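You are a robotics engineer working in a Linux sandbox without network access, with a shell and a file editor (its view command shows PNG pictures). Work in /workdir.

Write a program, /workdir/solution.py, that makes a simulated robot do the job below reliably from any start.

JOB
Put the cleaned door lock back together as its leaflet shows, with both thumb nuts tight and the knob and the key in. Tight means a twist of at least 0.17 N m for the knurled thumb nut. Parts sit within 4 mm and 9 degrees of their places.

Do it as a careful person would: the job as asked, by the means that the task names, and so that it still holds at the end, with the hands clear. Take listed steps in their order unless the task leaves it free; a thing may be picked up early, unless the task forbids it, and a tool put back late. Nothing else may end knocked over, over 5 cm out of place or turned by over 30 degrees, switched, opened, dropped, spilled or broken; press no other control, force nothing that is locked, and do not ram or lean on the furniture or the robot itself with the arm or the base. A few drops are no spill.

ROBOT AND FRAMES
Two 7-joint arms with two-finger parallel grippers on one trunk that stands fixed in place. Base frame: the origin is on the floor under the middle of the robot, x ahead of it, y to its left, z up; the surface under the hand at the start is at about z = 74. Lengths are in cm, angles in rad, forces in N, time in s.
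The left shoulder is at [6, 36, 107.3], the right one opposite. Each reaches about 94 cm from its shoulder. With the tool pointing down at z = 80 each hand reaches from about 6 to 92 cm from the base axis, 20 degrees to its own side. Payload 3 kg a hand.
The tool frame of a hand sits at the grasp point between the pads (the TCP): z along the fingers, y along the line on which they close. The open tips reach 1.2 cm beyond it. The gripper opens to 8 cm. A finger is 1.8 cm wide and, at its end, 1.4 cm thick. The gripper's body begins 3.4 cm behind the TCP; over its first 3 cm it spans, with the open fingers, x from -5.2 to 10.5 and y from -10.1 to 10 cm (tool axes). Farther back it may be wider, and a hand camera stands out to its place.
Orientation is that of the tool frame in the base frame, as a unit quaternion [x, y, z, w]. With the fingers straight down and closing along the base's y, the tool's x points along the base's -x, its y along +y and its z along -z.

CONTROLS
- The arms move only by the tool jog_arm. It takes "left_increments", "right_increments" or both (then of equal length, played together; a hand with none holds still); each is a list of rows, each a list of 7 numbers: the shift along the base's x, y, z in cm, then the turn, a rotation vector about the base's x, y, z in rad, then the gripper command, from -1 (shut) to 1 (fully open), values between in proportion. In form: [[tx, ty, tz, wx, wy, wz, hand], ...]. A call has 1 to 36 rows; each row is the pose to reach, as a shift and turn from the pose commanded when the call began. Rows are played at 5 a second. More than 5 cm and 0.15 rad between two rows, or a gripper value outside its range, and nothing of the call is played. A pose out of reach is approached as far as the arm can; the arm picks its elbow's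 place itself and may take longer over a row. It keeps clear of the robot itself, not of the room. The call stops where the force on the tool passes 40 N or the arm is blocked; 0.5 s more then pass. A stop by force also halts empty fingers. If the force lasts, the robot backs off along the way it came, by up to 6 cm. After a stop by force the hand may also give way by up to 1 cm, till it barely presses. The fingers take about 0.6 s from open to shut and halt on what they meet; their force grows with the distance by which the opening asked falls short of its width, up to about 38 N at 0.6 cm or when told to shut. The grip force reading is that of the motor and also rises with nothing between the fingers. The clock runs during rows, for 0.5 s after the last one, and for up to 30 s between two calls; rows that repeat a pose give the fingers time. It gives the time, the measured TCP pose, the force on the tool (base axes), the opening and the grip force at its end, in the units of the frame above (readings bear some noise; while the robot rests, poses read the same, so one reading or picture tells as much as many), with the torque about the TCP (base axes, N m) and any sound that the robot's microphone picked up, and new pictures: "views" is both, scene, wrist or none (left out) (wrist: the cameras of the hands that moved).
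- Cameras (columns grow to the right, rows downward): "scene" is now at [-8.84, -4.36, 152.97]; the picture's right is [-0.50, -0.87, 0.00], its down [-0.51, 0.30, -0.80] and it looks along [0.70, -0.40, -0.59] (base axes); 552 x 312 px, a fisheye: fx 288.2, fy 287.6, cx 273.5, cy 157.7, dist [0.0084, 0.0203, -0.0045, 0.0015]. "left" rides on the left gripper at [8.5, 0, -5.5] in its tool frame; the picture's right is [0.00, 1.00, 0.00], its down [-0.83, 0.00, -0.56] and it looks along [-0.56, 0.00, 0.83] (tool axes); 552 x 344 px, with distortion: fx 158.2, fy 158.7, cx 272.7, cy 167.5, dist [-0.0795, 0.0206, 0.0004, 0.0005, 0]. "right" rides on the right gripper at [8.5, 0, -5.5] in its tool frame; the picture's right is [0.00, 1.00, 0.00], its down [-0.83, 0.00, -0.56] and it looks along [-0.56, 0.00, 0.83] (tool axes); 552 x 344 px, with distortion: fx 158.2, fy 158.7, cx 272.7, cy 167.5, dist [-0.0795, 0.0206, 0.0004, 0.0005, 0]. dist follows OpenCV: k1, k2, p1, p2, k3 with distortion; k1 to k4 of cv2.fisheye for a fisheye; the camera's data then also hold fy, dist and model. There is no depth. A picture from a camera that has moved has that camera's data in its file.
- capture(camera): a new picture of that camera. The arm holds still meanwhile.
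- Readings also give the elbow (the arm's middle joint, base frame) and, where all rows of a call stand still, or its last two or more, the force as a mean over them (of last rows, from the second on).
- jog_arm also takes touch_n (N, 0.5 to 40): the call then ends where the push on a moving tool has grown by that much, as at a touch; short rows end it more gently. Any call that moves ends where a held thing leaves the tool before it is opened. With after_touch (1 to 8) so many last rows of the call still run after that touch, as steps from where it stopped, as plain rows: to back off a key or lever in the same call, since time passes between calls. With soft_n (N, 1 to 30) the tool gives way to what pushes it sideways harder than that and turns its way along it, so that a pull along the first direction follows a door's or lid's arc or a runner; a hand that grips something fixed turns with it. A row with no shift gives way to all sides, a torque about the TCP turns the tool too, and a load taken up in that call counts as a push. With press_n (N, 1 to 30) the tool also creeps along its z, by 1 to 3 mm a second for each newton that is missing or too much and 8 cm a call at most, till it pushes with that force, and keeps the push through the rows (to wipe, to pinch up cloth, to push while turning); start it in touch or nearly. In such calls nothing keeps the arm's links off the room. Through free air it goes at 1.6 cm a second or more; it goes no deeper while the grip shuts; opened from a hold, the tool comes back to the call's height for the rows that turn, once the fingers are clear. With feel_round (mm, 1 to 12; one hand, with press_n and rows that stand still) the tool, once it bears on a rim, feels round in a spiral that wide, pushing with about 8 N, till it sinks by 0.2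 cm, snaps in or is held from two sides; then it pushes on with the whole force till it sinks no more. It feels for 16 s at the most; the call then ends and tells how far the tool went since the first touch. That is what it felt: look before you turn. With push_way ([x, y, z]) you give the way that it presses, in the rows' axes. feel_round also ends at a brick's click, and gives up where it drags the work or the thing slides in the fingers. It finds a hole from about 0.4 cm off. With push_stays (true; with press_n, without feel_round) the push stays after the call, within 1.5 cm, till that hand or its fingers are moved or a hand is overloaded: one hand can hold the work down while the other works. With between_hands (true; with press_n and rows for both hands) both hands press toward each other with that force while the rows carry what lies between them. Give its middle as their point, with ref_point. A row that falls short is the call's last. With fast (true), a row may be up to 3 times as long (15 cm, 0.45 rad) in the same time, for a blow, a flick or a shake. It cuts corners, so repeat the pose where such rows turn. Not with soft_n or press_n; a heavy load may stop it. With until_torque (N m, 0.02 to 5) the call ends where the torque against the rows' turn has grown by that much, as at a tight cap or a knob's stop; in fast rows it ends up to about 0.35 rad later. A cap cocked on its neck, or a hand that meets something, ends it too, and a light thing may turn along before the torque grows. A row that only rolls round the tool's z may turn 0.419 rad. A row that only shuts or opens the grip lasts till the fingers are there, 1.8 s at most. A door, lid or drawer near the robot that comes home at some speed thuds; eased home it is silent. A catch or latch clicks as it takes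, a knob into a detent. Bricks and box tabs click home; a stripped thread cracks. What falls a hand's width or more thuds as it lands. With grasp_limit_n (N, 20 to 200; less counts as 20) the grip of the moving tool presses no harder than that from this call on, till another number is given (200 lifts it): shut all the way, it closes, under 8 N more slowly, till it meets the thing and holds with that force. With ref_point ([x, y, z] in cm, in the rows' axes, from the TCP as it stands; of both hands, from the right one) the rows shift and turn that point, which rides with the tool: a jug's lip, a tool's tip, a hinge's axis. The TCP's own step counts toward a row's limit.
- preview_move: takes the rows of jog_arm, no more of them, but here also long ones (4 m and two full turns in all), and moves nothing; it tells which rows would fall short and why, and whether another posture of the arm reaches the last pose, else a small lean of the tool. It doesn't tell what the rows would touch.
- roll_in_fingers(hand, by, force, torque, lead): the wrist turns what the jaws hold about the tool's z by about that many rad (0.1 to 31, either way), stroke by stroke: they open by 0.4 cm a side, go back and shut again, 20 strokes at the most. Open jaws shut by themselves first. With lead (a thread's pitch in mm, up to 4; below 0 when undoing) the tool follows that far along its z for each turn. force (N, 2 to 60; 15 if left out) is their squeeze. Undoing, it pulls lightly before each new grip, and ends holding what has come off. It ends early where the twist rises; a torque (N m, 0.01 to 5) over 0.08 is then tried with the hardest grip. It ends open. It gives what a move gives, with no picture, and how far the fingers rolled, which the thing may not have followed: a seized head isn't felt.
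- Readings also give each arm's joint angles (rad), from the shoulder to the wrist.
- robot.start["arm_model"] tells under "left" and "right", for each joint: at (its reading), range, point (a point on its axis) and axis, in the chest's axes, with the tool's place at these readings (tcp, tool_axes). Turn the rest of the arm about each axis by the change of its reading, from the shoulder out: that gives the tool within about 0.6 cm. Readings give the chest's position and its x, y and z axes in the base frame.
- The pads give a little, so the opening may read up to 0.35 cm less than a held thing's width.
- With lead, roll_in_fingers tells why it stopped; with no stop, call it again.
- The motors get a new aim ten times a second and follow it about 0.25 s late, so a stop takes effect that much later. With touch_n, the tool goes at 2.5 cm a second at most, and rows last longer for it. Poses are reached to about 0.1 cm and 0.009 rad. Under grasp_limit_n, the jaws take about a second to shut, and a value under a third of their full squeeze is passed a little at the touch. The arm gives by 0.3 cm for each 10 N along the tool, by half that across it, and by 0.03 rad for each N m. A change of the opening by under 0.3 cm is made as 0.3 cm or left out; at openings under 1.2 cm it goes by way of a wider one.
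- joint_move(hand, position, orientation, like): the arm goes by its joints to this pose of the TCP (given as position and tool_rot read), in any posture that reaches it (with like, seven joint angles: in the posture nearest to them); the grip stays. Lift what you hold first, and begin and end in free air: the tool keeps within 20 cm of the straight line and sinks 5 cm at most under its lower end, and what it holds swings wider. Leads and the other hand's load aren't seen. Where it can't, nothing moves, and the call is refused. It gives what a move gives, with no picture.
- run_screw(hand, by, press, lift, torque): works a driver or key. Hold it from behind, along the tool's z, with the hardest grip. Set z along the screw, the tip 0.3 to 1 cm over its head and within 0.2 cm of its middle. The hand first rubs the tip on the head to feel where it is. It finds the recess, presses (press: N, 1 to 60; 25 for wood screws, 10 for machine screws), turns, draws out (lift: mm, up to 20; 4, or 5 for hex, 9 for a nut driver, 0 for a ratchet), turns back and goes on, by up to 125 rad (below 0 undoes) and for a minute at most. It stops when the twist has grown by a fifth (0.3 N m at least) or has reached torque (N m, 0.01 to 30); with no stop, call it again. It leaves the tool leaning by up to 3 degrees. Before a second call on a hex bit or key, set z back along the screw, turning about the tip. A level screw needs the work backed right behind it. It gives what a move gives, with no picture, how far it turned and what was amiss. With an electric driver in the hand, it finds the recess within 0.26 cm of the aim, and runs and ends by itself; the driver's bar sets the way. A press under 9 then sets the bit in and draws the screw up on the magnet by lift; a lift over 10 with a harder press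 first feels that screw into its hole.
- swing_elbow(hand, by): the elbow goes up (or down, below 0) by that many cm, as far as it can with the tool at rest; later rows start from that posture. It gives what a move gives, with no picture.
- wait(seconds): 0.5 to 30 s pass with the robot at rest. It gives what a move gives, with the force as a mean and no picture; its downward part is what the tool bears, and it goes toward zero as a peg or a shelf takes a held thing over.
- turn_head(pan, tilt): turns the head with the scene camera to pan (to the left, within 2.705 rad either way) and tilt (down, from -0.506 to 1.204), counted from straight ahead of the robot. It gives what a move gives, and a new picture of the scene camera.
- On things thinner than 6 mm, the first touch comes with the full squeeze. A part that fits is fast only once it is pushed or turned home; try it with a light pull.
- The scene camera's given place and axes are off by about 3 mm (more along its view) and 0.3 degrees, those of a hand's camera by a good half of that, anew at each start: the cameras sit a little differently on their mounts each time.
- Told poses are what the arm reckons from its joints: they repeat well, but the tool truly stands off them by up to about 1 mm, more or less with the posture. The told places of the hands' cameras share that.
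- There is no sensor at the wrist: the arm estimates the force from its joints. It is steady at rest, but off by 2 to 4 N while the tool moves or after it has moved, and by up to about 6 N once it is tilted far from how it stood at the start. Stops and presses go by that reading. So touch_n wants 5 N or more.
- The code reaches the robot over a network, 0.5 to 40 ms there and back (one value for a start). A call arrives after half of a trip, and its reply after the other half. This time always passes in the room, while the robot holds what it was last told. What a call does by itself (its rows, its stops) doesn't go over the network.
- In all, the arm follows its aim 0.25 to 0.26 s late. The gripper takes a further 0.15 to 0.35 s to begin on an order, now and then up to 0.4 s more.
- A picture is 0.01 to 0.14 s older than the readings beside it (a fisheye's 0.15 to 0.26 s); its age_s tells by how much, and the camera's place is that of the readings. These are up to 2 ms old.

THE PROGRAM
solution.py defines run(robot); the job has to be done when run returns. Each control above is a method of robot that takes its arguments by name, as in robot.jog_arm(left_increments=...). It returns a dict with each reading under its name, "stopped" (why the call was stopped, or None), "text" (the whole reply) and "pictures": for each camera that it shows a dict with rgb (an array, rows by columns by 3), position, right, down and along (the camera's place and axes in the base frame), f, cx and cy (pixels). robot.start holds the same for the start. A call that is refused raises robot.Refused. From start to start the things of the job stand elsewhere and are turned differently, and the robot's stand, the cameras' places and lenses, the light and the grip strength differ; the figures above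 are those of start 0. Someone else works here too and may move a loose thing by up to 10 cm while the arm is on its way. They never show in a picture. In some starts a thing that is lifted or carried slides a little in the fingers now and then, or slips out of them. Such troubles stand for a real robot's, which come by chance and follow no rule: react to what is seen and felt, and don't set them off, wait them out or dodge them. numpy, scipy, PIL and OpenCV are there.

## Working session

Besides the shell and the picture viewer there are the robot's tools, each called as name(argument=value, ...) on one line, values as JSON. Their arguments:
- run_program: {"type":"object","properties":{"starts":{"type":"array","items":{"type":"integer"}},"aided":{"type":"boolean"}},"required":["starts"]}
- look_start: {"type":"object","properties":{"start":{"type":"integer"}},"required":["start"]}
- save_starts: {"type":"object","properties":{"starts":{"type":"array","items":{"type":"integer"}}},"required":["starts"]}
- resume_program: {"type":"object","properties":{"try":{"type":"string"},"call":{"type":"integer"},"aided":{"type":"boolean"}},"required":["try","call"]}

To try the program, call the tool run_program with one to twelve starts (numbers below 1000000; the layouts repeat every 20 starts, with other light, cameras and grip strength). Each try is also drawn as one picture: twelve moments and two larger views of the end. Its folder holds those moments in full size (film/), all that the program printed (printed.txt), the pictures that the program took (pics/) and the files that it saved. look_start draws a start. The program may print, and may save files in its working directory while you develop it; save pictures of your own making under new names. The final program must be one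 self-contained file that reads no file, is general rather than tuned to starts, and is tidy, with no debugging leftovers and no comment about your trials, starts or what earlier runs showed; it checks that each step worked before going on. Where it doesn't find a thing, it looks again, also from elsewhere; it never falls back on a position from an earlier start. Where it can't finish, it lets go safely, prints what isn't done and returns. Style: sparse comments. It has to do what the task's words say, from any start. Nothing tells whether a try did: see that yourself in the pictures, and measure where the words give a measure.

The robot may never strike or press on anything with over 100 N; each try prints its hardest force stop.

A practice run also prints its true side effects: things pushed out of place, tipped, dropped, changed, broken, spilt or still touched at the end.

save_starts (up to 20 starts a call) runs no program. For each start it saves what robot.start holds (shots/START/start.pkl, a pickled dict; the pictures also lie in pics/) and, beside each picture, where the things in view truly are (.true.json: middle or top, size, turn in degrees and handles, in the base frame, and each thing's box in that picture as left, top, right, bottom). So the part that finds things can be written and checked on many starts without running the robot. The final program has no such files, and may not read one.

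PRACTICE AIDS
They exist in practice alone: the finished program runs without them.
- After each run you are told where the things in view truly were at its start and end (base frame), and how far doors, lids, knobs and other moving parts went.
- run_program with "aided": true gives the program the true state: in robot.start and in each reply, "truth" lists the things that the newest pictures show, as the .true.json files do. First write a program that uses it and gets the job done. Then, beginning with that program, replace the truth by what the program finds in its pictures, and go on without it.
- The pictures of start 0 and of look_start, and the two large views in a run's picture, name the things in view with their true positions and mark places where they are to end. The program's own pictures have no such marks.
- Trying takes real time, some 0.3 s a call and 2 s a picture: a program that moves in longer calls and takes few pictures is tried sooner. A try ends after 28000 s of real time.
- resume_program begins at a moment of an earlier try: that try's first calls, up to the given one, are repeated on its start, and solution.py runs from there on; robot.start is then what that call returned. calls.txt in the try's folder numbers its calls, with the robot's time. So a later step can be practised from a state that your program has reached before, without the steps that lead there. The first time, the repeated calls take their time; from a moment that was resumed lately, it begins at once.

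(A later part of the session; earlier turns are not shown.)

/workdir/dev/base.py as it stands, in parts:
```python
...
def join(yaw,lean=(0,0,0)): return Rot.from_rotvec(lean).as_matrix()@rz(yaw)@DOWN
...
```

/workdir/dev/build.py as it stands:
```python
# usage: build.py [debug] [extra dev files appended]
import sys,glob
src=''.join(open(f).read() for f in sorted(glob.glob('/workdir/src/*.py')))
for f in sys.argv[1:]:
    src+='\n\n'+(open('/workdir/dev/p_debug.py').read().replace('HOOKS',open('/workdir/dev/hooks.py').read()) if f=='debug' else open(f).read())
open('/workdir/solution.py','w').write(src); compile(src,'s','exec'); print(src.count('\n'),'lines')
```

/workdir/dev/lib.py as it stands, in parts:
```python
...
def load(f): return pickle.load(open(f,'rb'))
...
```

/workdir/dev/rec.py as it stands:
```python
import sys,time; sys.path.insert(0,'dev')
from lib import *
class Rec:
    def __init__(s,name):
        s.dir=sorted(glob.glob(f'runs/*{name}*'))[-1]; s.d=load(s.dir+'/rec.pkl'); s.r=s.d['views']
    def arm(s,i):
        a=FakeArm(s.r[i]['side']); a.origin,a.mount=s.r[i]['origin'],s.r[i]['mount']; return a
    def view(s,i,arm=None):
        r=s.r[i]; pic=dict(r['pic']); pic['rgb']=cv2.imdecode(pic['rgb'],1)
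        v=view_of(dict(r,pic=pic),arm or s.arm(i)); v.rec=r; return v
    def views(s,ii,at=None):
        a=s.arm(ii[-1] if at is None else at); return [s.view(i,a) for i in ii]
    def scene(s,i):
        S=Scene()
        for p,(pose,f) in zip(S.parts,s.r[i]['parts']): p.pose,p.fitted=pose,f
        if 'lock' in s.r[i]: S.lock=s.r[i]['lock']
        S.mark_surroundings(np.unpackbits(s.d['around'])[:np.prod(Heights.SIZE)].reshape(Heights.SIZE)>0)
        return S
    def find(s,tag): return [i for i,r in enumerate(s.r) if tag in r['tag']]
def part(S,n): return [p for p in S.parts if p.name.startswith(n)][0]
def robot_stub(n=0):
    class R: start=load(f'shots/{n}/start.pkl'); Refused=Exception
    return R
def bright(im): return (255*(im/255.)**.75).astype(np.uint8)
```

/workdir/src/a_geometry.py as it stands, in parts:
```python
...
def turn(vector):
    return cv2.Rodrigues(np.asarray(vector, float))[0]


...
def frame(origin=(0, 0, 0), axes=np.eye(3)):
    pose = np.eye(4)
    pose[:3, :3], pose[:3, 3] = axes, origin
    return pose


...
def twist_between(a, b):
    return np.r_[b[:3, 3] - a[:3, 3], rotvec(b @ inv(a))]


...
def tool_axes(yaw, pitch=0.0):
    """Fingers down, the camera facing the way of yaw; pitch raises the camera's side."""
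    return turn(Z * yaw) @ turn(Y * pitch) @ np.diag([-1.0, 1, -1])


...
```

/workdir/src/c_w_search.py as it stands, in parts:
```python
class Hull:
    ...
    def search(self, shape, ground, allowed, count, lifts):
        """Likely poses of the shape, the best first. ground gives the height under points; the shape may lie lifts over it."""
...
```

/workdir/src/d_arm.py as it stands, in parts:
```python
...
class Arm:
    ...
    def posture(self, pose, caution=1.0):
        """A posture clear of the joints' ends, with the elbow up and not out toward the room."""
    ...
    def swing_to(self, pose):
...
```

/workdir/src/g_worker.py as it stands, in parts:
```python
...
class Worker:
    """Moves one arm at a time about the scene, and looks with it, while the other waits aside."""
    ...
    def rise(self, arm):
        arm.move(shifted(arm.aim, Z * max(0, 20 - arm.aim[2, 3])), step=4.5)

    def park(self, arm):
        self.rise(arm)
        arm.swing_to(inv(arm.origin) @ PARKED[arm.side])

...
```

View /workdir/runs/015_start53/film.png

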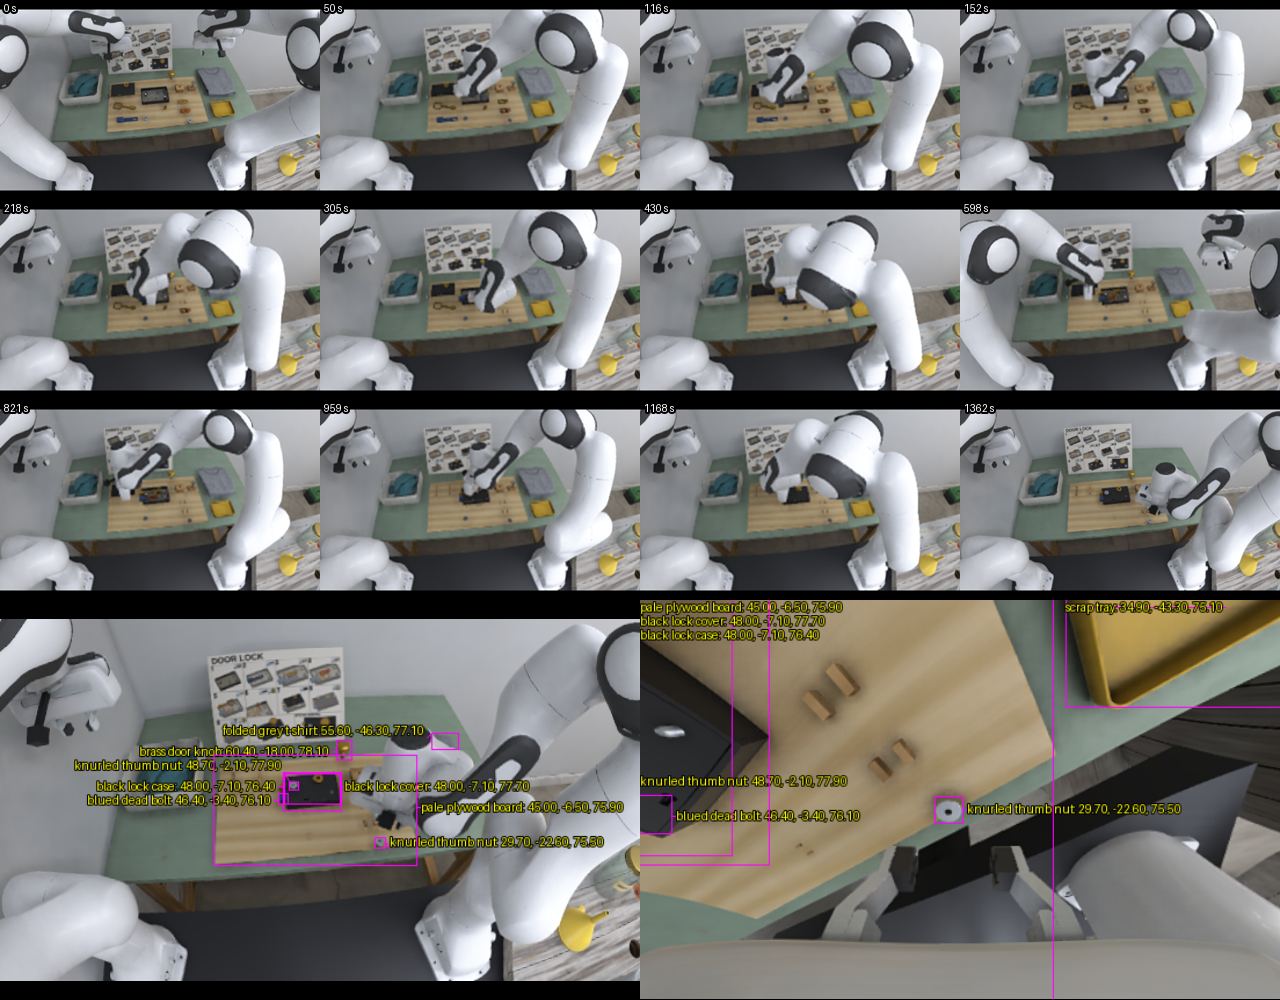

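```bash
cd /workdir; cat > dev/x_body.py <<'E'
def run(robot):
    import pickle,re
    w=Worker(robot); w.rise(w.left); w.rise(w.right); w.park(w.left); a=w.right; a.origin=np.eye(4); out=[]; S=np.array([6,-36,0.])
    for bearing in rad([5,35,65]):
        d=turn(Z*bearing)@X
        for yaw in rad(np.arange(0,360,30)):
            hover=frame(S+42*d+Z*98,tool_axes(yaw))
            if a.posture(hover) is None: continue
            try: a.swing_to(hover)
            except Trouble as t: print(t); continue
            for z in (75.5,84,93):
                for lean in (np.zeros(3),X*.45,-X*.45,Y*.45,-Y*.45):
                    if z>80 and lean.any(): continue
                    poses=[frame(S+r*d+Z*z,turn(turn(Z*bearing)@lean)@tool_axes(yaw)) for r in np.r_[42,np.arange(36,12,-1.)]]
                    r=robot.preview_move(right_increments=[[*twist_between(a.commanded,p).tolist(),1] for p in poses])
                    out.append(dict(bearing=bearing,yaw=yaw,z=z,lean=lean,poses=poses,text=r['text'],joints=a.joints))
    pickle.dump(out,open('probe.pkl','wb')); print(len(out)); print(out[5]['text'][:900])
E
python dev/build.py dev/x_body.py
```

```text
1794 lines
```

run_program(starts=[0], aided=true)

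```text
start 0: the program ran to its end; ended at 66 s after 244 calls; force stops 0; side effects: none; picture: runs/022_start0/film.png
truly, at the start (base frame, cm): brass latch bolt middle [43.1, 19.2, 75.7], turned 78.0 degrees; brass follower middle [31.1, -26.5, 75.7], turned 13.0 degrees; coil spring middle [35.5, -16.0, 75.5], turned -153.0 degrees; blued dead bolt middle [31.6, 11.7, 75.7], turned -140.0 degrees; brass lever middle [42.0, -21.5, 76.1], turned -90.0 degrees; copper lever middle [36.0, -21.5, 76.1], turned -90.0 degrees; black lock cover middle [54.5, 11.5, 76.6], turned -90.0 degrees; brass door knob middle [57.6, -25.6, 78.1], turned -141.0 degrees; old door key middle [51.3, -29.1, 78.3], turned -90.0 degrees; knurled thumb nut middle [39.7, -7.3, 75.5], turned -69.0 degrees; knurled thumb nut middle [36.3, -31.7, 75.5], turned -105.0 degrees; scrap tray middle [34.9, -43.3, 75.1], turned -90.0 degrees; folded grey t-shirt middle [55.6, -46.3, 77.1], turned -89.0 degrees; folded grey t-shirt middle [55.4, -47.1, 75.0], turned -91.0 degrees; black lock case middle [48.0, -6.5, 76.4], turned -90.0 degrees; pale plywood board middle [45.0, -6.5, 75.9], turned -90.0 degrees
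truly, at the end (base frame, cm): brass latch bolt middle [43.1, 19.2, 75.7], turned 78.0 degrees; brass follower middle [31.1, -26.5, 75.7], turned 13.0 degrees; coil spring middle [35.5, -16.0, 75.5], turned -153.0 degrees; blued dead bolt middle [31.6, 11.7, 75.7], turned -140.0 degrees; brass lever middle [42.0, -21.5, 76.1], turned -90.0 degrees; copper lever middle [36.0, -21.5, 76.1], turned -90.0 degrees; black lock cover middle [54.5, 11.5, 76.6], turned -90.0 degrees; brass door knob middle [57.6, -25.6, 78.1], turned -141.0 degrees; old door key middle [51.3, -29.1, 78.3], turned -90.0 degrees; knurled thumb nut middle [39.7, -7.3, 75.5], turned -69.0 degrees; knurled thumb nut middle [36.3, -31.7, 75.5], turned -105.0 degrees; pale plywood board middle [45.0, -6.5, 75.9], turned -90.0 degrees; black lock case middle [48.0, -6.5, 76.4], turned -90.0 degrees
210
right hand would fall short: row 13, 14, 15, 16, 17, 18, 19, 20, 21, 22, 23, 24, 25 (row 13: joint 4 at its end (1 is at the shoulder); short by 0.8 cm and 0.0 rad; no clear posture reaches the last pose from here)
```

```bash
cd /workdir; cat > dev/body.py <<'E'
from rec import *
import re
D=load('runs/022_start0/probe.pkl'); a=Arm(robot_stub(0),'right'); a.origin=np.eye(4); rr=np.r_[42,np.arange(36,12,-1.)]
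tab={}
for d in D:
    m=re.search(r'row (\d+): ([^;]*)',d['text']); k=int(m.group(1))-1 if m else 25; why=m.group(2) if m else ''
    c='B' if 'body' in why else 'j'+why[6] if why.startswith('joint') else why[:12]
    mine=next((i for i,p in enumerate(d['poses']) if a.posture(p) is None),25)
    d['k'],d['c'],d['mine']=k,c,mine
    tab.setdefault((round(np.degrees(d['bearing'])),round(np.degrees(d['yaw']))),[]).append(f"{rr[min(k,24)]:.0f}{c}/{rr[min(mine,24)]:.0f}")
for k,v in tab.items(): print(k,' '.join(v))
pickle.dump(D,open('tmp/probe.pkl','wb'))
E
python dev/body.py; grep -n "def tool_axes" -A6 src/a_geometry.py;  grep -n "def hand_boxes" -A32 src/a_geometry.py
```

```text
(5, 0) 20j4/22 20B/18 20B/18 17j4/15 21B/36 25j4/29 24j2/27
(5, 30) 19B/22 17j4/18 20B/17 14B/15 21j4/36 25j4/29 24j2/27
(5, 60) 18B/22 18B/18 17j4/17 15B/15 21j4/36 25j4/29 24j2/27
(5, 90) 20B/22 19B/18 19B/17 17j4/15 24B/42 25j4/29 24j2/27
(5, 120) 19B/22 18j4/28 19B/17 17j4/15 22B/42 25j4/29 24j2/27
(5, 150) 15B/22 22j4/42 15B/17 13/15 21B/36 25j4/29 24j2/27
(5, 180) 15B/22 24B/42 15B/17 15j4/18 21B/36 27B/30 25B/29
(5, 270) 19B/24 19B/18 20B/42 17j4/15 23B/36 25j4/29 24j2/27
(5, 300) 19B/24 17j4/18 19B/42 17j4/15 23B/36 25j4/29 24j2/27
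(5, 330) 18B/22 19B/18 16B/27 14B/15 21j4/36 25j4/29 24j2/27
(35, 0) 18B/22 19B/17 16B/27 14B/15 21j4/36 25j4/29 24j2/27
(35, 30) 21B/22 20B/17 20B/18 17j4/15 22B/36 25j4/29 24j2/27
(35, 60) 19B/22 18B/17 20B/17 15B/15 21j4/36 25j4/29 24j2/27
(35, 90) 18B/22 19B/17 18B/17 15B/15 21j4/36 25j4/29 24j2/27
(35, 120) 20B/22 20B/17 20B/17 17j4/15 24B/36 25j4/29 24j2/27
(35, 150) 19B/22 18j4/24 19B/17 17j4/15 22j4/36 25j4/29 24j2/27
(35, 180) 15B/22 22j4/36 17j4/17 14B/15 21B/36 25j4/29 24j2/27
(35, 210) 16B/22 24B/42 17j4/17 17j4/17 21B/36 27B/29 25B/29
(35, 300) 20B/22 20B/17 20B/42 17B/15 23B/36 25j4/29 24j2/27
(35, 330) 20j4/22 18B/17 19B/42 17j4/15 23B/36 25j4/29 24j2/27
(65, 0) 26j4/22 27B/17 25B/42 27B/15 26B/36 25j4/29 24j2/27
(65, 30) 32B/22 23B/17 33B/27 33B/15 21j4/36 25j4/29 24j2/27
(65, 60) 36B/22 20B/17 36B/18 36B/15 35B/36 25j4/29 24j2/27
(65, 90) 36B/22 18B/17 36B/17 15B/15 36B/36 25j4/29 24j2/27
(65, 120) 36B/22 19B/17 36B/17 18B/15 36B/36 25j4/29 24j2/27
(65, 150) 32B/22 30B/17 31B/17 22B/15 33B/36 25j4/29 24j2/27
(65, 180) 26j4/22 27B/24 25B/17 27B/15 26B/36 25j4/29 24j2/27
(65, 210) 32B/22 23B/36 33B/17 33B/15 21j4/36 25j4/29 24j2/27
(65, 240) 36B/22 24B/42 36B/17 36B/15 35B/36 27B/29 25B/30
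(65, 330) 32B/22 30B/17 31B/42 22B/15 33B/36 25j4/29 24j2/27
73:def tool_axes(yaw, pitch=0.0):
74-    """Fingers down, the camera facing the way of yaw; pitch raises the camera's side."""
75-    return turn(Z * yaw) @ turn(Y * pitch) @ np.diag([-1.0, 1, -1])
76-
77-
78-def box(x0, x1, y0, y1):
79-    return np.array([[x0, y0], [x1, y0], [x1, y1], [x0, y1]], float)
255:def hand_boxes(opening):
256-    """The hand as boxes (low corner, high corner) in the tool frame; the first six are the fingers."""
257-    half = opening / 2
258-    finger = [((-0.9, half, -0.6), (0.9, half + 1.4, 1.2)), ((-1.0, half, -1.3), (1.0, half + 1.9, -0.6)),
259-              ((-1.05, half, -3.4), (1.05, half + 2.65, -1.3))]
260-    other = [((a[0], -b[1], a[2]), (b[0], -a[1], b[2])) for a, b in finger]
261-    return np.array(finger + other + [
262-        ((-2.2, -10.2, -4.5), (2.2, 10.2, -3.4)), ((-3.0, -10.4, -10.0), (3.0, 10.4, -4.5)),
263-        ((-5.3, -1.9, -8.5), (-2.7, 1.9, -4.4)), ((2.7, -1.0, -10.0), (7.5, 1.0, -6.5)),
264-        ((-5.5, -5.5, -28.0), (5.5, 5.5, -10.0)), ((7.4, -1.9, -9.0), (11.0, 1.9, -4.6))])
265-
266-
267-@cache
268-def hand_points():
269-    """Points over the shut hand, piece by piece."""
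270-    def faces(low, high, spacing):
271-        lines = [np.linspace(a, b, int(np.ceil((b - a) / spacing)) + 1) for a, b in zip(low, high)]
272-        points = np.stack(np.meshgrid(*lines), -1).reshape(-1, 3)
273-        return points[np.any(points == high, 1) | np.any(points[:, :2] == low[:2], 1)]
274-
275-    boxes = hand_boxes(1e-6)
276-    return dict(corners=np.array([(x, y, 1.2) for x in (-0.9, 0.9) for y in (-1.4, -1e-6, 1e-6, 1.4)]),
277-                tips=np.vstack([faces(*b, 0.36) for b in boxes[[0, 3]]]),
278-                body=np.vstack([faces(*b, max(1, 0.2 * (b[1, 2] - b[0, 2]))) for b in boxes[6:]]),
279-                fingers=np.vstack([faces(*b, 0.55) for b in boxes[[1, 2, 4, 5]]]))
280-
281-
282-def lowest_of_hand(tools, openings):
283-    """The height of the hand's lowest point, for many poses."""
284-    up, boxes = tools[..., 2, :3], hand_boxes(0)
285-    lowest = up @ boxes.mean(1).T - np.abs(up) @ (boxes[:, 1] - boxes[:, 0]).T / 2
286-    lowest[..., :6] -= np.abs(up[..., 1:2]) * openings[:, None] / 2
287-    return tools[..., 2, 3] + lowest.min(-1)
```

```bash
cd /workdir && wc -l src/*.py && cat src/a_geometry.py src/d_arm.py
```

```text
  287 src/a_geometry.py
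   61 src/b_shapes.py
  209 src/c_vision.py
   54 src/c_w_search.py
  165 src/d_arm.py
  142 src/e_parts.py
  212 src/f_scene.py
  188 src/f_t_planner.py
  161 src/g_worker.py
  296 src/h_fitter.py
 1775 total
"""Reassemble the door lock in the order of its leaflet. Lengths are in cm, poses are 4x4 matrices."""
import itertools
from dataclasses import dataclass, replace
from functools import cache, cached_property
from operator import itemgetter

import cv2
import numpy as np
from scipy import ndimage
from scipy.spatial import cKDTree
from scipy.spatial.transform import Rotation

X, Y, Z = np.eye(3)
rad = np.radians
SCORE = itemgetter(1)


class Trouble(Exception):
    """A step can't be carried out as planned."""


def unit(v):
    return v / (np.linalg.norm(v, axis=-1, keepdims=True) + 1e-12)


def turn(vector):
    return cv2.Rodrigues(np.asarray(vector, float))[0]


def rotvec(matrix):
    return Rotation.from_matrix(matrix[:3, :3]).as_rotvec()


def frame(origin=(0, 0, 0), axes=np.eye(3)):
    pose = np.eye(4)
    pose[:3, :3], pose[:3, 3] = axes, origin
    return pose


def inv(pose):
    return frame(-pose[:3, 3] @ pose[:3, :3], pose[:3, :3].T)


def apply(pose, points):
    return np.asarray(points, float) @ pose[:3, :3].T + pose[:3, 3]


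def shifted(pose, by):
    return frame(pose[:3, 3] + by, pose[:3, :3])


def twisted(pose, twist, about):
    axes = turn(twist[3:])
    return frame(about + twist[:3] + axes @ (pose[:3, 3] - about), axes @ pose[:3, :3])


def twist_between(a, b):
    return np.r_[b[:3, 3] - a[:3, 3], rotvec(b @ inv(a))]


def angle(a, b):
    return np.arccos(np.clip(unit(a) @ unit(b), -1, 1))


def aligning(a, b):
    """The shortest turn that takes direction a to b."""
    axis = np.cross(a, b)
    if np.linalg.norm(axis) < 1e-9:
        axis = np.cross(a, [0.6, 0.8, 0.1])
    return turn(unit(axis) * angle(a, b))


def tool_axes(yaw, pitch=0.0):
    """Fingers down, the camera facing the way of yaw; pitch raises the camera's side."""
    return turn(Z * yaw) @ turn(Y * pitch) @ np.diag([-1.0, 1, -1])


def box(x0, x1, y0, y1):
    return np.array([[x0, y0], [x1, y0], [x1, y1], [x0, y1]], float)


def disc(x, y, radius):
    return np.array([x, y, radius], float)


def mirrored(*half):
    return np.array([*half, *[(x, -y) for x, y in half[::-1]]], float)


def within(ring, x, y):
    if ring.ndim == 1:
        return np.hypot(x - ring[0], y - ring[1]) < ring[2]
    inside = False
    for (ax, ay), (bx, by) in zip(ring, np.roll(ring, -1, 0)):
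        if ay != by:
            inside = inside ^ (((ay > y) != (by > y)) & (x < (bx - ax) * (y - ay) / (by - ay) + ax))
    return inside


def line(a, b, spacing):
    count = max(2, int(np.linalg.norm(b - a) / spacing))
    return a + (np.arange(count)[:, None] + 0.5) / count * (b - a), np.tile(unit(b - a), (count, 1))


def circle(centre, u, v, spacing):
    count = max(8, int(2 * np.pi * np.linalg.norm(u) / spacing))
    a = np.arange(count)[:, None] * 2 * np.pi / count
    return centre + np.cos(a) * u + np.sin(a) * v, unit(np.cos(a) * v - np.sin(a) * u)


class Prism:
    """An outline with holes, extruded along one of the axes."""

    def __init__(self, low, high, *rings, axis=2):
        self.low, self.high, self.rings = low, high, rings
        self.order = [i for i in range(3) if i != axis] + [axis]
        self.back = np.argsort(self.order)

    def bounds(self):
        ring = self.rings[0]
        flat = ring if ring.ndim == 2 else ring[:2] + [[-ring[2]], [ring[2]]]
        return np.array([[*flat.min(0), self.low], [*flat.max(0), self.high]])[:, self.back]

    def holds(self, *xyz):
        x, y, z = (xyz[i] for i in self.order)
        inside = within(self.rings[0], x, y)
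        for hole in self.rings[1:]:
            inside = inside & ~within(hole, x, y)
        return inside & (z > self.low) & (z < self.high)

    def upright(self, x, y, spacing):
        return line(np.array([x, y, self.low]), np.array([x, y, self.high]), spacing)

    def creases(self, spacing):
        found = []
        for ring, z in itertools.product(self.rings, (self.low, self.high)):
            if ring.ndim == 1:
                found.append(circle(np.array([*ring[:2], z]), X * ring[2], Y * ring[2], spacing))
                continue
            corners = np.c_[ring, np.full(len(ring), z)]
            for before, a, b in zip(np.roll(corners, 1, 0), corners, np.roll(corners, -1, 0)):
                found.append(line(a, b, spacing))
                if z == self.low and angle(a - before, b - a) > 0.6:
                    found.append(self.upright(*a[:2], spacing))
        return [(p[:, self.back], t[:, self.back]) for p, t in found]

    def contours(self, eye, spacing):
        ring = self.rings[0]
        if ring.ndim == 2:
            return []
        dx, dy = eye[self.order][:2] - ring[:2]
        if np.hypot(dx, dy) <= ring[2]:
            return []
        sides = np.arctan2(dy, dx) + np.arccos(ring[2] / np.hypot(dx, dy)) * np.array([1, -1])
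        found = [self.upright(ring[0] + ring[2] * np.cos(a), ring[1] + ring[2] * np.sin(a), spacing) for a in sides]
        return [(p[:, self.back], t[:, self.back]) for p, t in found]


class Ball:
    def __init__(self, centre, radii):
        self.centre, self.radii = np.array(centre, float), np.array(radii, float)

    def bounds(self):
        return np.array([self.centre - self.radii, self.centre + self.radii])

    def holds(self, *xyz):
        return sum(((v - c) / r) ** 2 for v, c, r in zip(xyz, self.centre, self.radii)) < 1

    def creases(self, spacing):
        return []

    def contours(self, eye, spacing):
        eye = (eye - self.centre) / self.radii
        u = unit(np.cross(eye, [0.6, 0.8, 0.1])) * np.sqrt(1 - 1 / (eye @ eye))
        points, tangents = circle(eye / (eye @ eye), u, np.cross(unit(eye), u), spacing / self.radii.max())
        return [(self.centre + points * self.radii, unit(tangents * self.radii))]


class Shape:
    """A union of solids, which tells its visible edges and what it hides. It has its colour between the heights painted."""

    def __init__(self, *solids, spacing=0.08, cell=0.04, painted=(-np.inf, np.inf)):
        self.solids, self.spacing, self.cell, self.painted = solids, spacing, cell, painted
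        bounds = np.vstack([solid.bounds() for solid in solids])
        self.low, self.high = bounds.min(0), bounds.max(0)
        self.corners = np.array(list(itertools.product(*zip(self.low, self.high))))
        self.centre, self.radius = (self.low + self.high) / 2, np.linalg.norm(self.high - self.low) / 2
        self.origin = self.low - 2.5 * cell

    def holds(self, x, y, z):
        return np.any(np.broadcast_arrays(*[solid.holds(x, y, z) for solid in self.solids]), axis=0)

    def paints(self, points):
        return np.digitize(points[:, 2], self.painted) == 1

    @cached_property
    def filled(self):
        return self.holds(*np.ix_(*[np.arange(a, b + 3 * self.cell, self.cell) for a, b in zip(self.origin, self.high)]))

    @cached_property
    def core(self):
        return ndimage.binary_erosion(self.filled)

    @cached_property
    def shell(self):
        return self.origin + self.cell * np.argwhere(self.filled & ~self.core)

    @cached_property
    def skin(self):
        points = np.random.default_rng(0).permutation(self.shell)
        return points[np.sort(np.unique(np.floor(points / (2.5 * self.spacing)), axis=0, return_index=True)[1])]

    @cached_property
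    def probes(self):
        """A few points of the skin, from the centre; their normals; and whether there is room in front of them."""
        points, around = self.skin[:160], np.array(list(itertools.product((-2, 0, 2), repeat=3)))
        cells = np.rint((points - self.origin) / self.cell).astype(int)
        normals = unit(-1.0 * self.filled[tuple((cells[:, None] + around).transpose(2, 0, 1))] @ around)
        return points - self.centre, normals, self.tree.query(points + 0.55 * normals)[0] > 0.45

    @cached_property
    def tree(self):
        return cKDTree(self.skin)

    @cached_property
    def creases(self):
        found = [piece for solid in self.solids for piece in solid.creases(self.spacing)]
        points, tangents = (np.vstack(column) for column in zip(*found))
        u = unit(np.cross(tangents, np.where(np.abs(tangents[:, 2:]) > 0.9, X, Z)))
        around = [self.holds(*(points + 0.02 * (np.cos(a) * u + np.sin(a) * np.cross(tangents, u))).T)
                  for a in (np.arange(12) + 0.5) * np.pi / 6]
        keep = ~np.isin(np.sum(around, 0), (0, 6, 12))
        return points[keep], tangents[keep]

    def hides(self, points, eye):
        rays = unit(eye - points) + 1e-9
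        a, b = (self.low - points) / rays, (self.high - points) / rays
        enter, leave = np.maximum(np.minimum(a, b).max(1), self.cell), np.maximum(a, b).min(1)
        leave = np.minimum(leave, np.linalg.norm(eye - points, axis=1))
        hidden, met = np.zeros(len(points), bool), np.flatnonzero(leave > enter)
        if len(met):
            count = int(np.clip((leave - enter)[met].max() / (2 * self.cell), 8, 70))
            along = enter[met, None] + (leave - enter)[met, None] * (np.arange(count) + 0.5) / count
            cells = np.rint((points[met, None] + along[..., None] * rays[met, None] - self.origin) / self.cell)
            hidden[met] = self.core[tuple(cells.astype(int).transpose(2, 0, 1))].any(1)
        return hidden

    def edges(self, eye):
        found = [self.creases] + [piece for solid in self.solids for piece in solid.contours(eye, self.spacing)]
        points, tangents = (np.vstack(column) for column in zip(*found))
        seen = ~self.hides(points, eye)
        return points[seen], tangents[seen]


def hand_boxes(opening):
    """The hand as boxes (low corner, high corner) in the tool frame; the first six are the fingers."""
    half = opening / 2
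    finger = [((-0.9, half, -0.6), (0.9, half + 1.4, 1.2)), ((-1.0, half, -1.3), (1.0, half + 1.9, -0.6)),
              ((-1.05, half, -3.4), (1.05, half + 2.65, -1.3))]
    other = [((a[0], -b[1], a[2]), (b[0], -a[1], b[2])) for a, b in finger]
    return np.array(finger + other + [
        ((-2.2, -10.2, -4.5), (2.2, 10.2, -3.4)), ((-3.0, -10.4, -10.0), (3.0, 10.4, -4.5)),
        ((-5.3, -1.9, -8.5), (-2.7, 1.9, -4.4)), ((2.7, -1.0, -10.0), (7.5, 1.0, -6.5)),
        ((-5.5, -5.5, -28.0), (5.5, 5.5, -10.0)), ((7.4, -1.9, -9.0), (11.0, 1.9, -4.6))])


@cache
def hand_points():
    """Points over the shut hand, piece by piece."""
    def faces(low, high, spacing):
        lines = [np.linspace(a, b, int(np.ceil((b - a) / spacing)) + 1) for a, b in zip(low, high)]
        points = np.stack(np.meshgrid(*lines), -1).reshape(-1, 3)
        return points[np.any(points == high, 1) | np.any(points[:, :2] == low[:2], 1)]

    boxes = hand_boxes(1e-6)
    return dict(corners=np.array([(x, y, 1.2) for x in (-0.9, 0.9) for y in (-1.4, -1e-6, 1e-6, 1.4)]),
                tips=np.vstack([faces(*b, 0.36) for b in boxes[[0, 3]]]),
                body=np.vstack([faces(*b, max(1, 0.2 * (b[1, 2] - b[0, 2]))) for b in boxes[6:]]),
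                fingers=np.vstack([faces(*b, 0.55) for b in boxes[[1, 2, 4, 5]]]))


def lowest_of_hand(tools, openings):
    """The height of the hand's lowest point, for many poses."""
    up, boxes = tools[..., 2, :3], hand_boxes(0)
    lowest = up @ boxes.mean(1).T - np.abs(up) @ (boxes[:, 1] - boxes[:, 0]).T / 2
    lowest[..., :6] -= np.abs(up[..., 1:2]) * openings[:, None] / 2
    return tools[..., 2, 3] + lowest.min(-1)


WORK_SPOT = (45, -5, 74.9)
CAMERA = np.array([8.5, 0, -5.5])


def camera_at(point, yaw, pitch=0.0):
    """The tool pose that puts the hand's camera at a point."""
    axes = tool_axes(yaw, pitch)
    return frame(point - axes @ CAMERA, axes)


class Arm:
    """One arm with its hand camera. Its poses are in the board's frame, which it takes to lie at origin."""

    def __init__(self, robot, side):
        self.robot, self.side = robot, side
        self.outward = 1 if side == "left" else -1
        model = robot.start["arm_model"][side]
        chest = frame(robot.start["chest position"], np.array(robot.start["chest axes"]).T)
        self.zero, self.limits = np.array(model["at"]), np.array(model["range"])
        self.pivots, self.axes = apply(chest, model["point"]), unit(np.array(model["axis"]) @ chest[:3, :3].T)
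        self.zero_pose = chest @ frame(model["tcp"], Rotation.from_matrix(np.array(model["tool_axes"]).T).as_matrix())
        self.mount, self.origin, self.calibrated = np.eye(4), frame(WORK_SPOT), False
        self.read(robot.start)
        self.commanded, self.opening = self.told, 8.0

    @property
    def pose(self):
        return inv(self.origin) @ self.told

    @property
    def aim(self):
        return inv(self.origin) @ self.commanded

    def read(self, reply):
        def own(name):
            return np.array(reply[f"{self.side}_{name}"])

        self.told = frame(own("position"), Rotation.from_quat(own("tool_rot")).as_matrix())
        self.joints, self.width = own("joint angles"), float(own("width"))
        self.force, self.torque = own("contact_force"), own("ft_torque")
        return reply

    def chain(self, joints):
        """The tool's pose, and each joint's pivot and axis."""
        moved, pivots, axes = np.eye(4), [], []
        for pivot, axis, by in zip(self.pivots, self.axes, joints - self.zero):
            pivots.append(apply(moved, pivot))
            axes.append(moved[:3, :3] @ axis)
            spin = turn(axis * by)
            moved = moved @ frame(pivot - spin @ pivot, spin)
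        return moved @ self.zero_pose, np.array(pivots), np.array(axes)

    def solve(self, pose, joints):
        """Joint angles for a pose, with the third joint left as it is."""
        joints, free = np.array(joints, float), [0, 1, 3, 4, 5, 6]
        for _ in range(25):
            at, pivots, axes = self.chain(joints)
            error = np.r_[(pose[:3, 3] - at[:3, 3]) / 30, cv2.Rodrigues(pose[:3, :3] @ at[:3, :3].T)[0].ravel()]
            if np.abs(error).max() < 1e-3:
                joints[6] = (joints[6] - self.limits[6].mean() + np.pi) % (2 * np.pi) - np.pi + self.limits[6].mean()
                return joints
            jacobian = np.c_[np.cross(axes, at[:3, 3] - pivots) / 30, axes][free]
            step = np.linalg.solve(jacobian @ jacobian.T + 1e-4 * np.eye(6), jacobian @ error)
            joints[free] += step * min(1, 0.6 / np.abs(step).max())
        return None

    def posture(self, pose, caution=1.0):
        """A posture clear of the joints' ends, with the elbow up and not out toward the room."""
        pose = self.origin @ pose
        to = pose[:3, 3] - self.pivots[0]
        heading = np.arctan2(to[1], to[0]) * self.axes[0, 2]
        guess = np.array([heading, 0.4, 0, 2.2, 0, 0.6, 0])
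        guess[6] = rotvec(inv(self.chain(guess)[0]) @ pose)[2]
        for swing in (0, 0.3, -0.3, 0.6, -0.6, 0.9, -0.9):
            guess[2] = swing
            joints = self.solve(pose, guess)
            if joints is None:
                if swing == 0:
                    return None
                continue
            margin = np.minimum(joints - self.limits[:, 0], self.limits[:, 1] - joints)
            elbow_out = (self.chain(joints)[1][3, 1] - self.pivots[0, 1]) * self.outward
            if np.all(margin + 0.1 * (1 - caution) > [0.1, 0.1, 0.1, 0.015, 0.1, 0.1, 0.25]) and elbow_out < 3.5:
                return joints
        return None

    def swing_to(self, pose):
        joints, pose = self.posture(pose), self.origin @ pose
        if joints is None:
            raise Trouble(f"the {self.side} arm can't reach that far")
        try:
            reply = self.robot.joint_move(hand=self.side, position=pose[:3, 3].tolist(), like=joints.tolist(),
                                          orientation=Rotation.from_matrix(pose[:3, :3]).as_quat().tolist())
        except self.robot.Refused as refusal:
            raise Trouble(f"the {self.side} arm can't get there: {refusal}") from None
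        self.commanded = self.told if self.read(reply)["stopped"] else pose
        if reply["stopped"]:
            raise Trouble(f"the {self.side} arm was stopped: {reply['stopped']}")

    def straighten(self, height):
        """Takes out, at a safe height, the twist that the upper arm has gathered."""
        raised = shifted(self.aim, Z * max(0, height - self.aim[2, 3]))
        joints = self.posture(raised)
        if joints is not None and abs(joints[2] - self.joints[2]) > 0.8 and not self.move(raised, 4.5, rest=0):
            self.swing_to(raised)

    def follow(self, poses, **options):
        """Goes through the poses, a fifth of a second each; tells why it stopped on the way, if it did."""
        bridge = []
        while poses:
            way = [self.origin @ pose for pose in bridge + poses[:20]]
            rows = [[*twist_between(self.commanded, pose).tolist(), self.opening / 4 - 1] for pose in way]
            reply = self.read(self.robot.jog_arm(**{f"{self.side}_increments": rows}, **options))
            short, done = "out of reach" in reply["text"], len(way)
            self.commanded = self.told if reply["stopped"] or short else way[-1]
            if short:
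                done -= np.argmin([np.linalg.norm(twist_between(self.told, pose) * np.repeat([1, 10], 3)) for pose in way[::-1]])
            if reply["stopped"] or np.linalg.norm((self.told - way[done - 1])[:3, 3]) > 2.5:
                return (reply["stopped"] or "out of reach").split(";")[0]
            poses = poses[max(1, done - len(bridge)):]
            bridge = self.line_to(poses[0], 4.5)[:-1] if short and poses else []
        return None

    def line_to(self, pose, step=3.0, start=None):
        start = self.aim if start is None else start
        twist = twist_between(start, pose)
        count = int(np.ceil(max(np.linalg.norm(twist[:3]) / step, np.linalg.norm(twist[3:]) / 0.14, 0.5)))
        return [twisted(start, twist * (i + 1) / count, start[:3, 3]) for i in range(count)]

    def way_to(self, goal, step):
        """Poses from here to the goal, much as turning each joint evenly would give them."""
        joints = next((found for found in (self.posture(goal, caution) for caution in (1, 0)) if found is not None), None)
        if joints is None:
            raise Trouble(f"the {self.side} arm can't reach that far")
        count = max(np.linalg.norm((goal - self.aim)[:3, 3]) / step, np.abs(joints - self.joints).max() / 0.1)
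        shares = np.linspace(0, 1, int(count) + 2)
        way = [inv(self.origin) @ self.chain(self.joints + share * (joints - self.joints))[0] for share in shares]
        first, last = twist_between(way[0], self.aim), twist_between(way[-1], goal)
        return [twisted(pose, first + share * (last - first), pose[:3, 3]) for share, pose in zip(shares, way)]

    def move(self, pose, step=3.0, rest=1, **options):
        return self.follow(self.line_to(pose, step) + [pose] * rest, **options)

    def settle(self, pose, within=0.035):
        """Goes to the pose and takes out what friction leaves of the way."""
        self.move(pose, step=1.5)
        for _ in range(3):
            error = twist_between(self.pose, pose)
            if np.linalg.norm(error[:2]) < within and abs(error[2]) < 0.1 and np.linalg.norm(error[3:]) < within / 7:
                break
            self.move(twisted(self.aim, 0.8 * np.clip(error, -0.15, 0.15), self.aim[:3, 3]))

    def set_opening(self, opening):
        self.opening = float(np.clip(opening, 0, 8))
        return self.follow([self.aim] * 3)

    def roll(self, **options):
        reply = self.read(self.robot.roll_in_fingers(hand=self.side, **options))
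        self.commanded, self.opening = self.told, self.width
        return reply["stopped"]

    def look(self):
        return View(self.robot.capture(camera=self.side)["pictures"][self.side], self)
```

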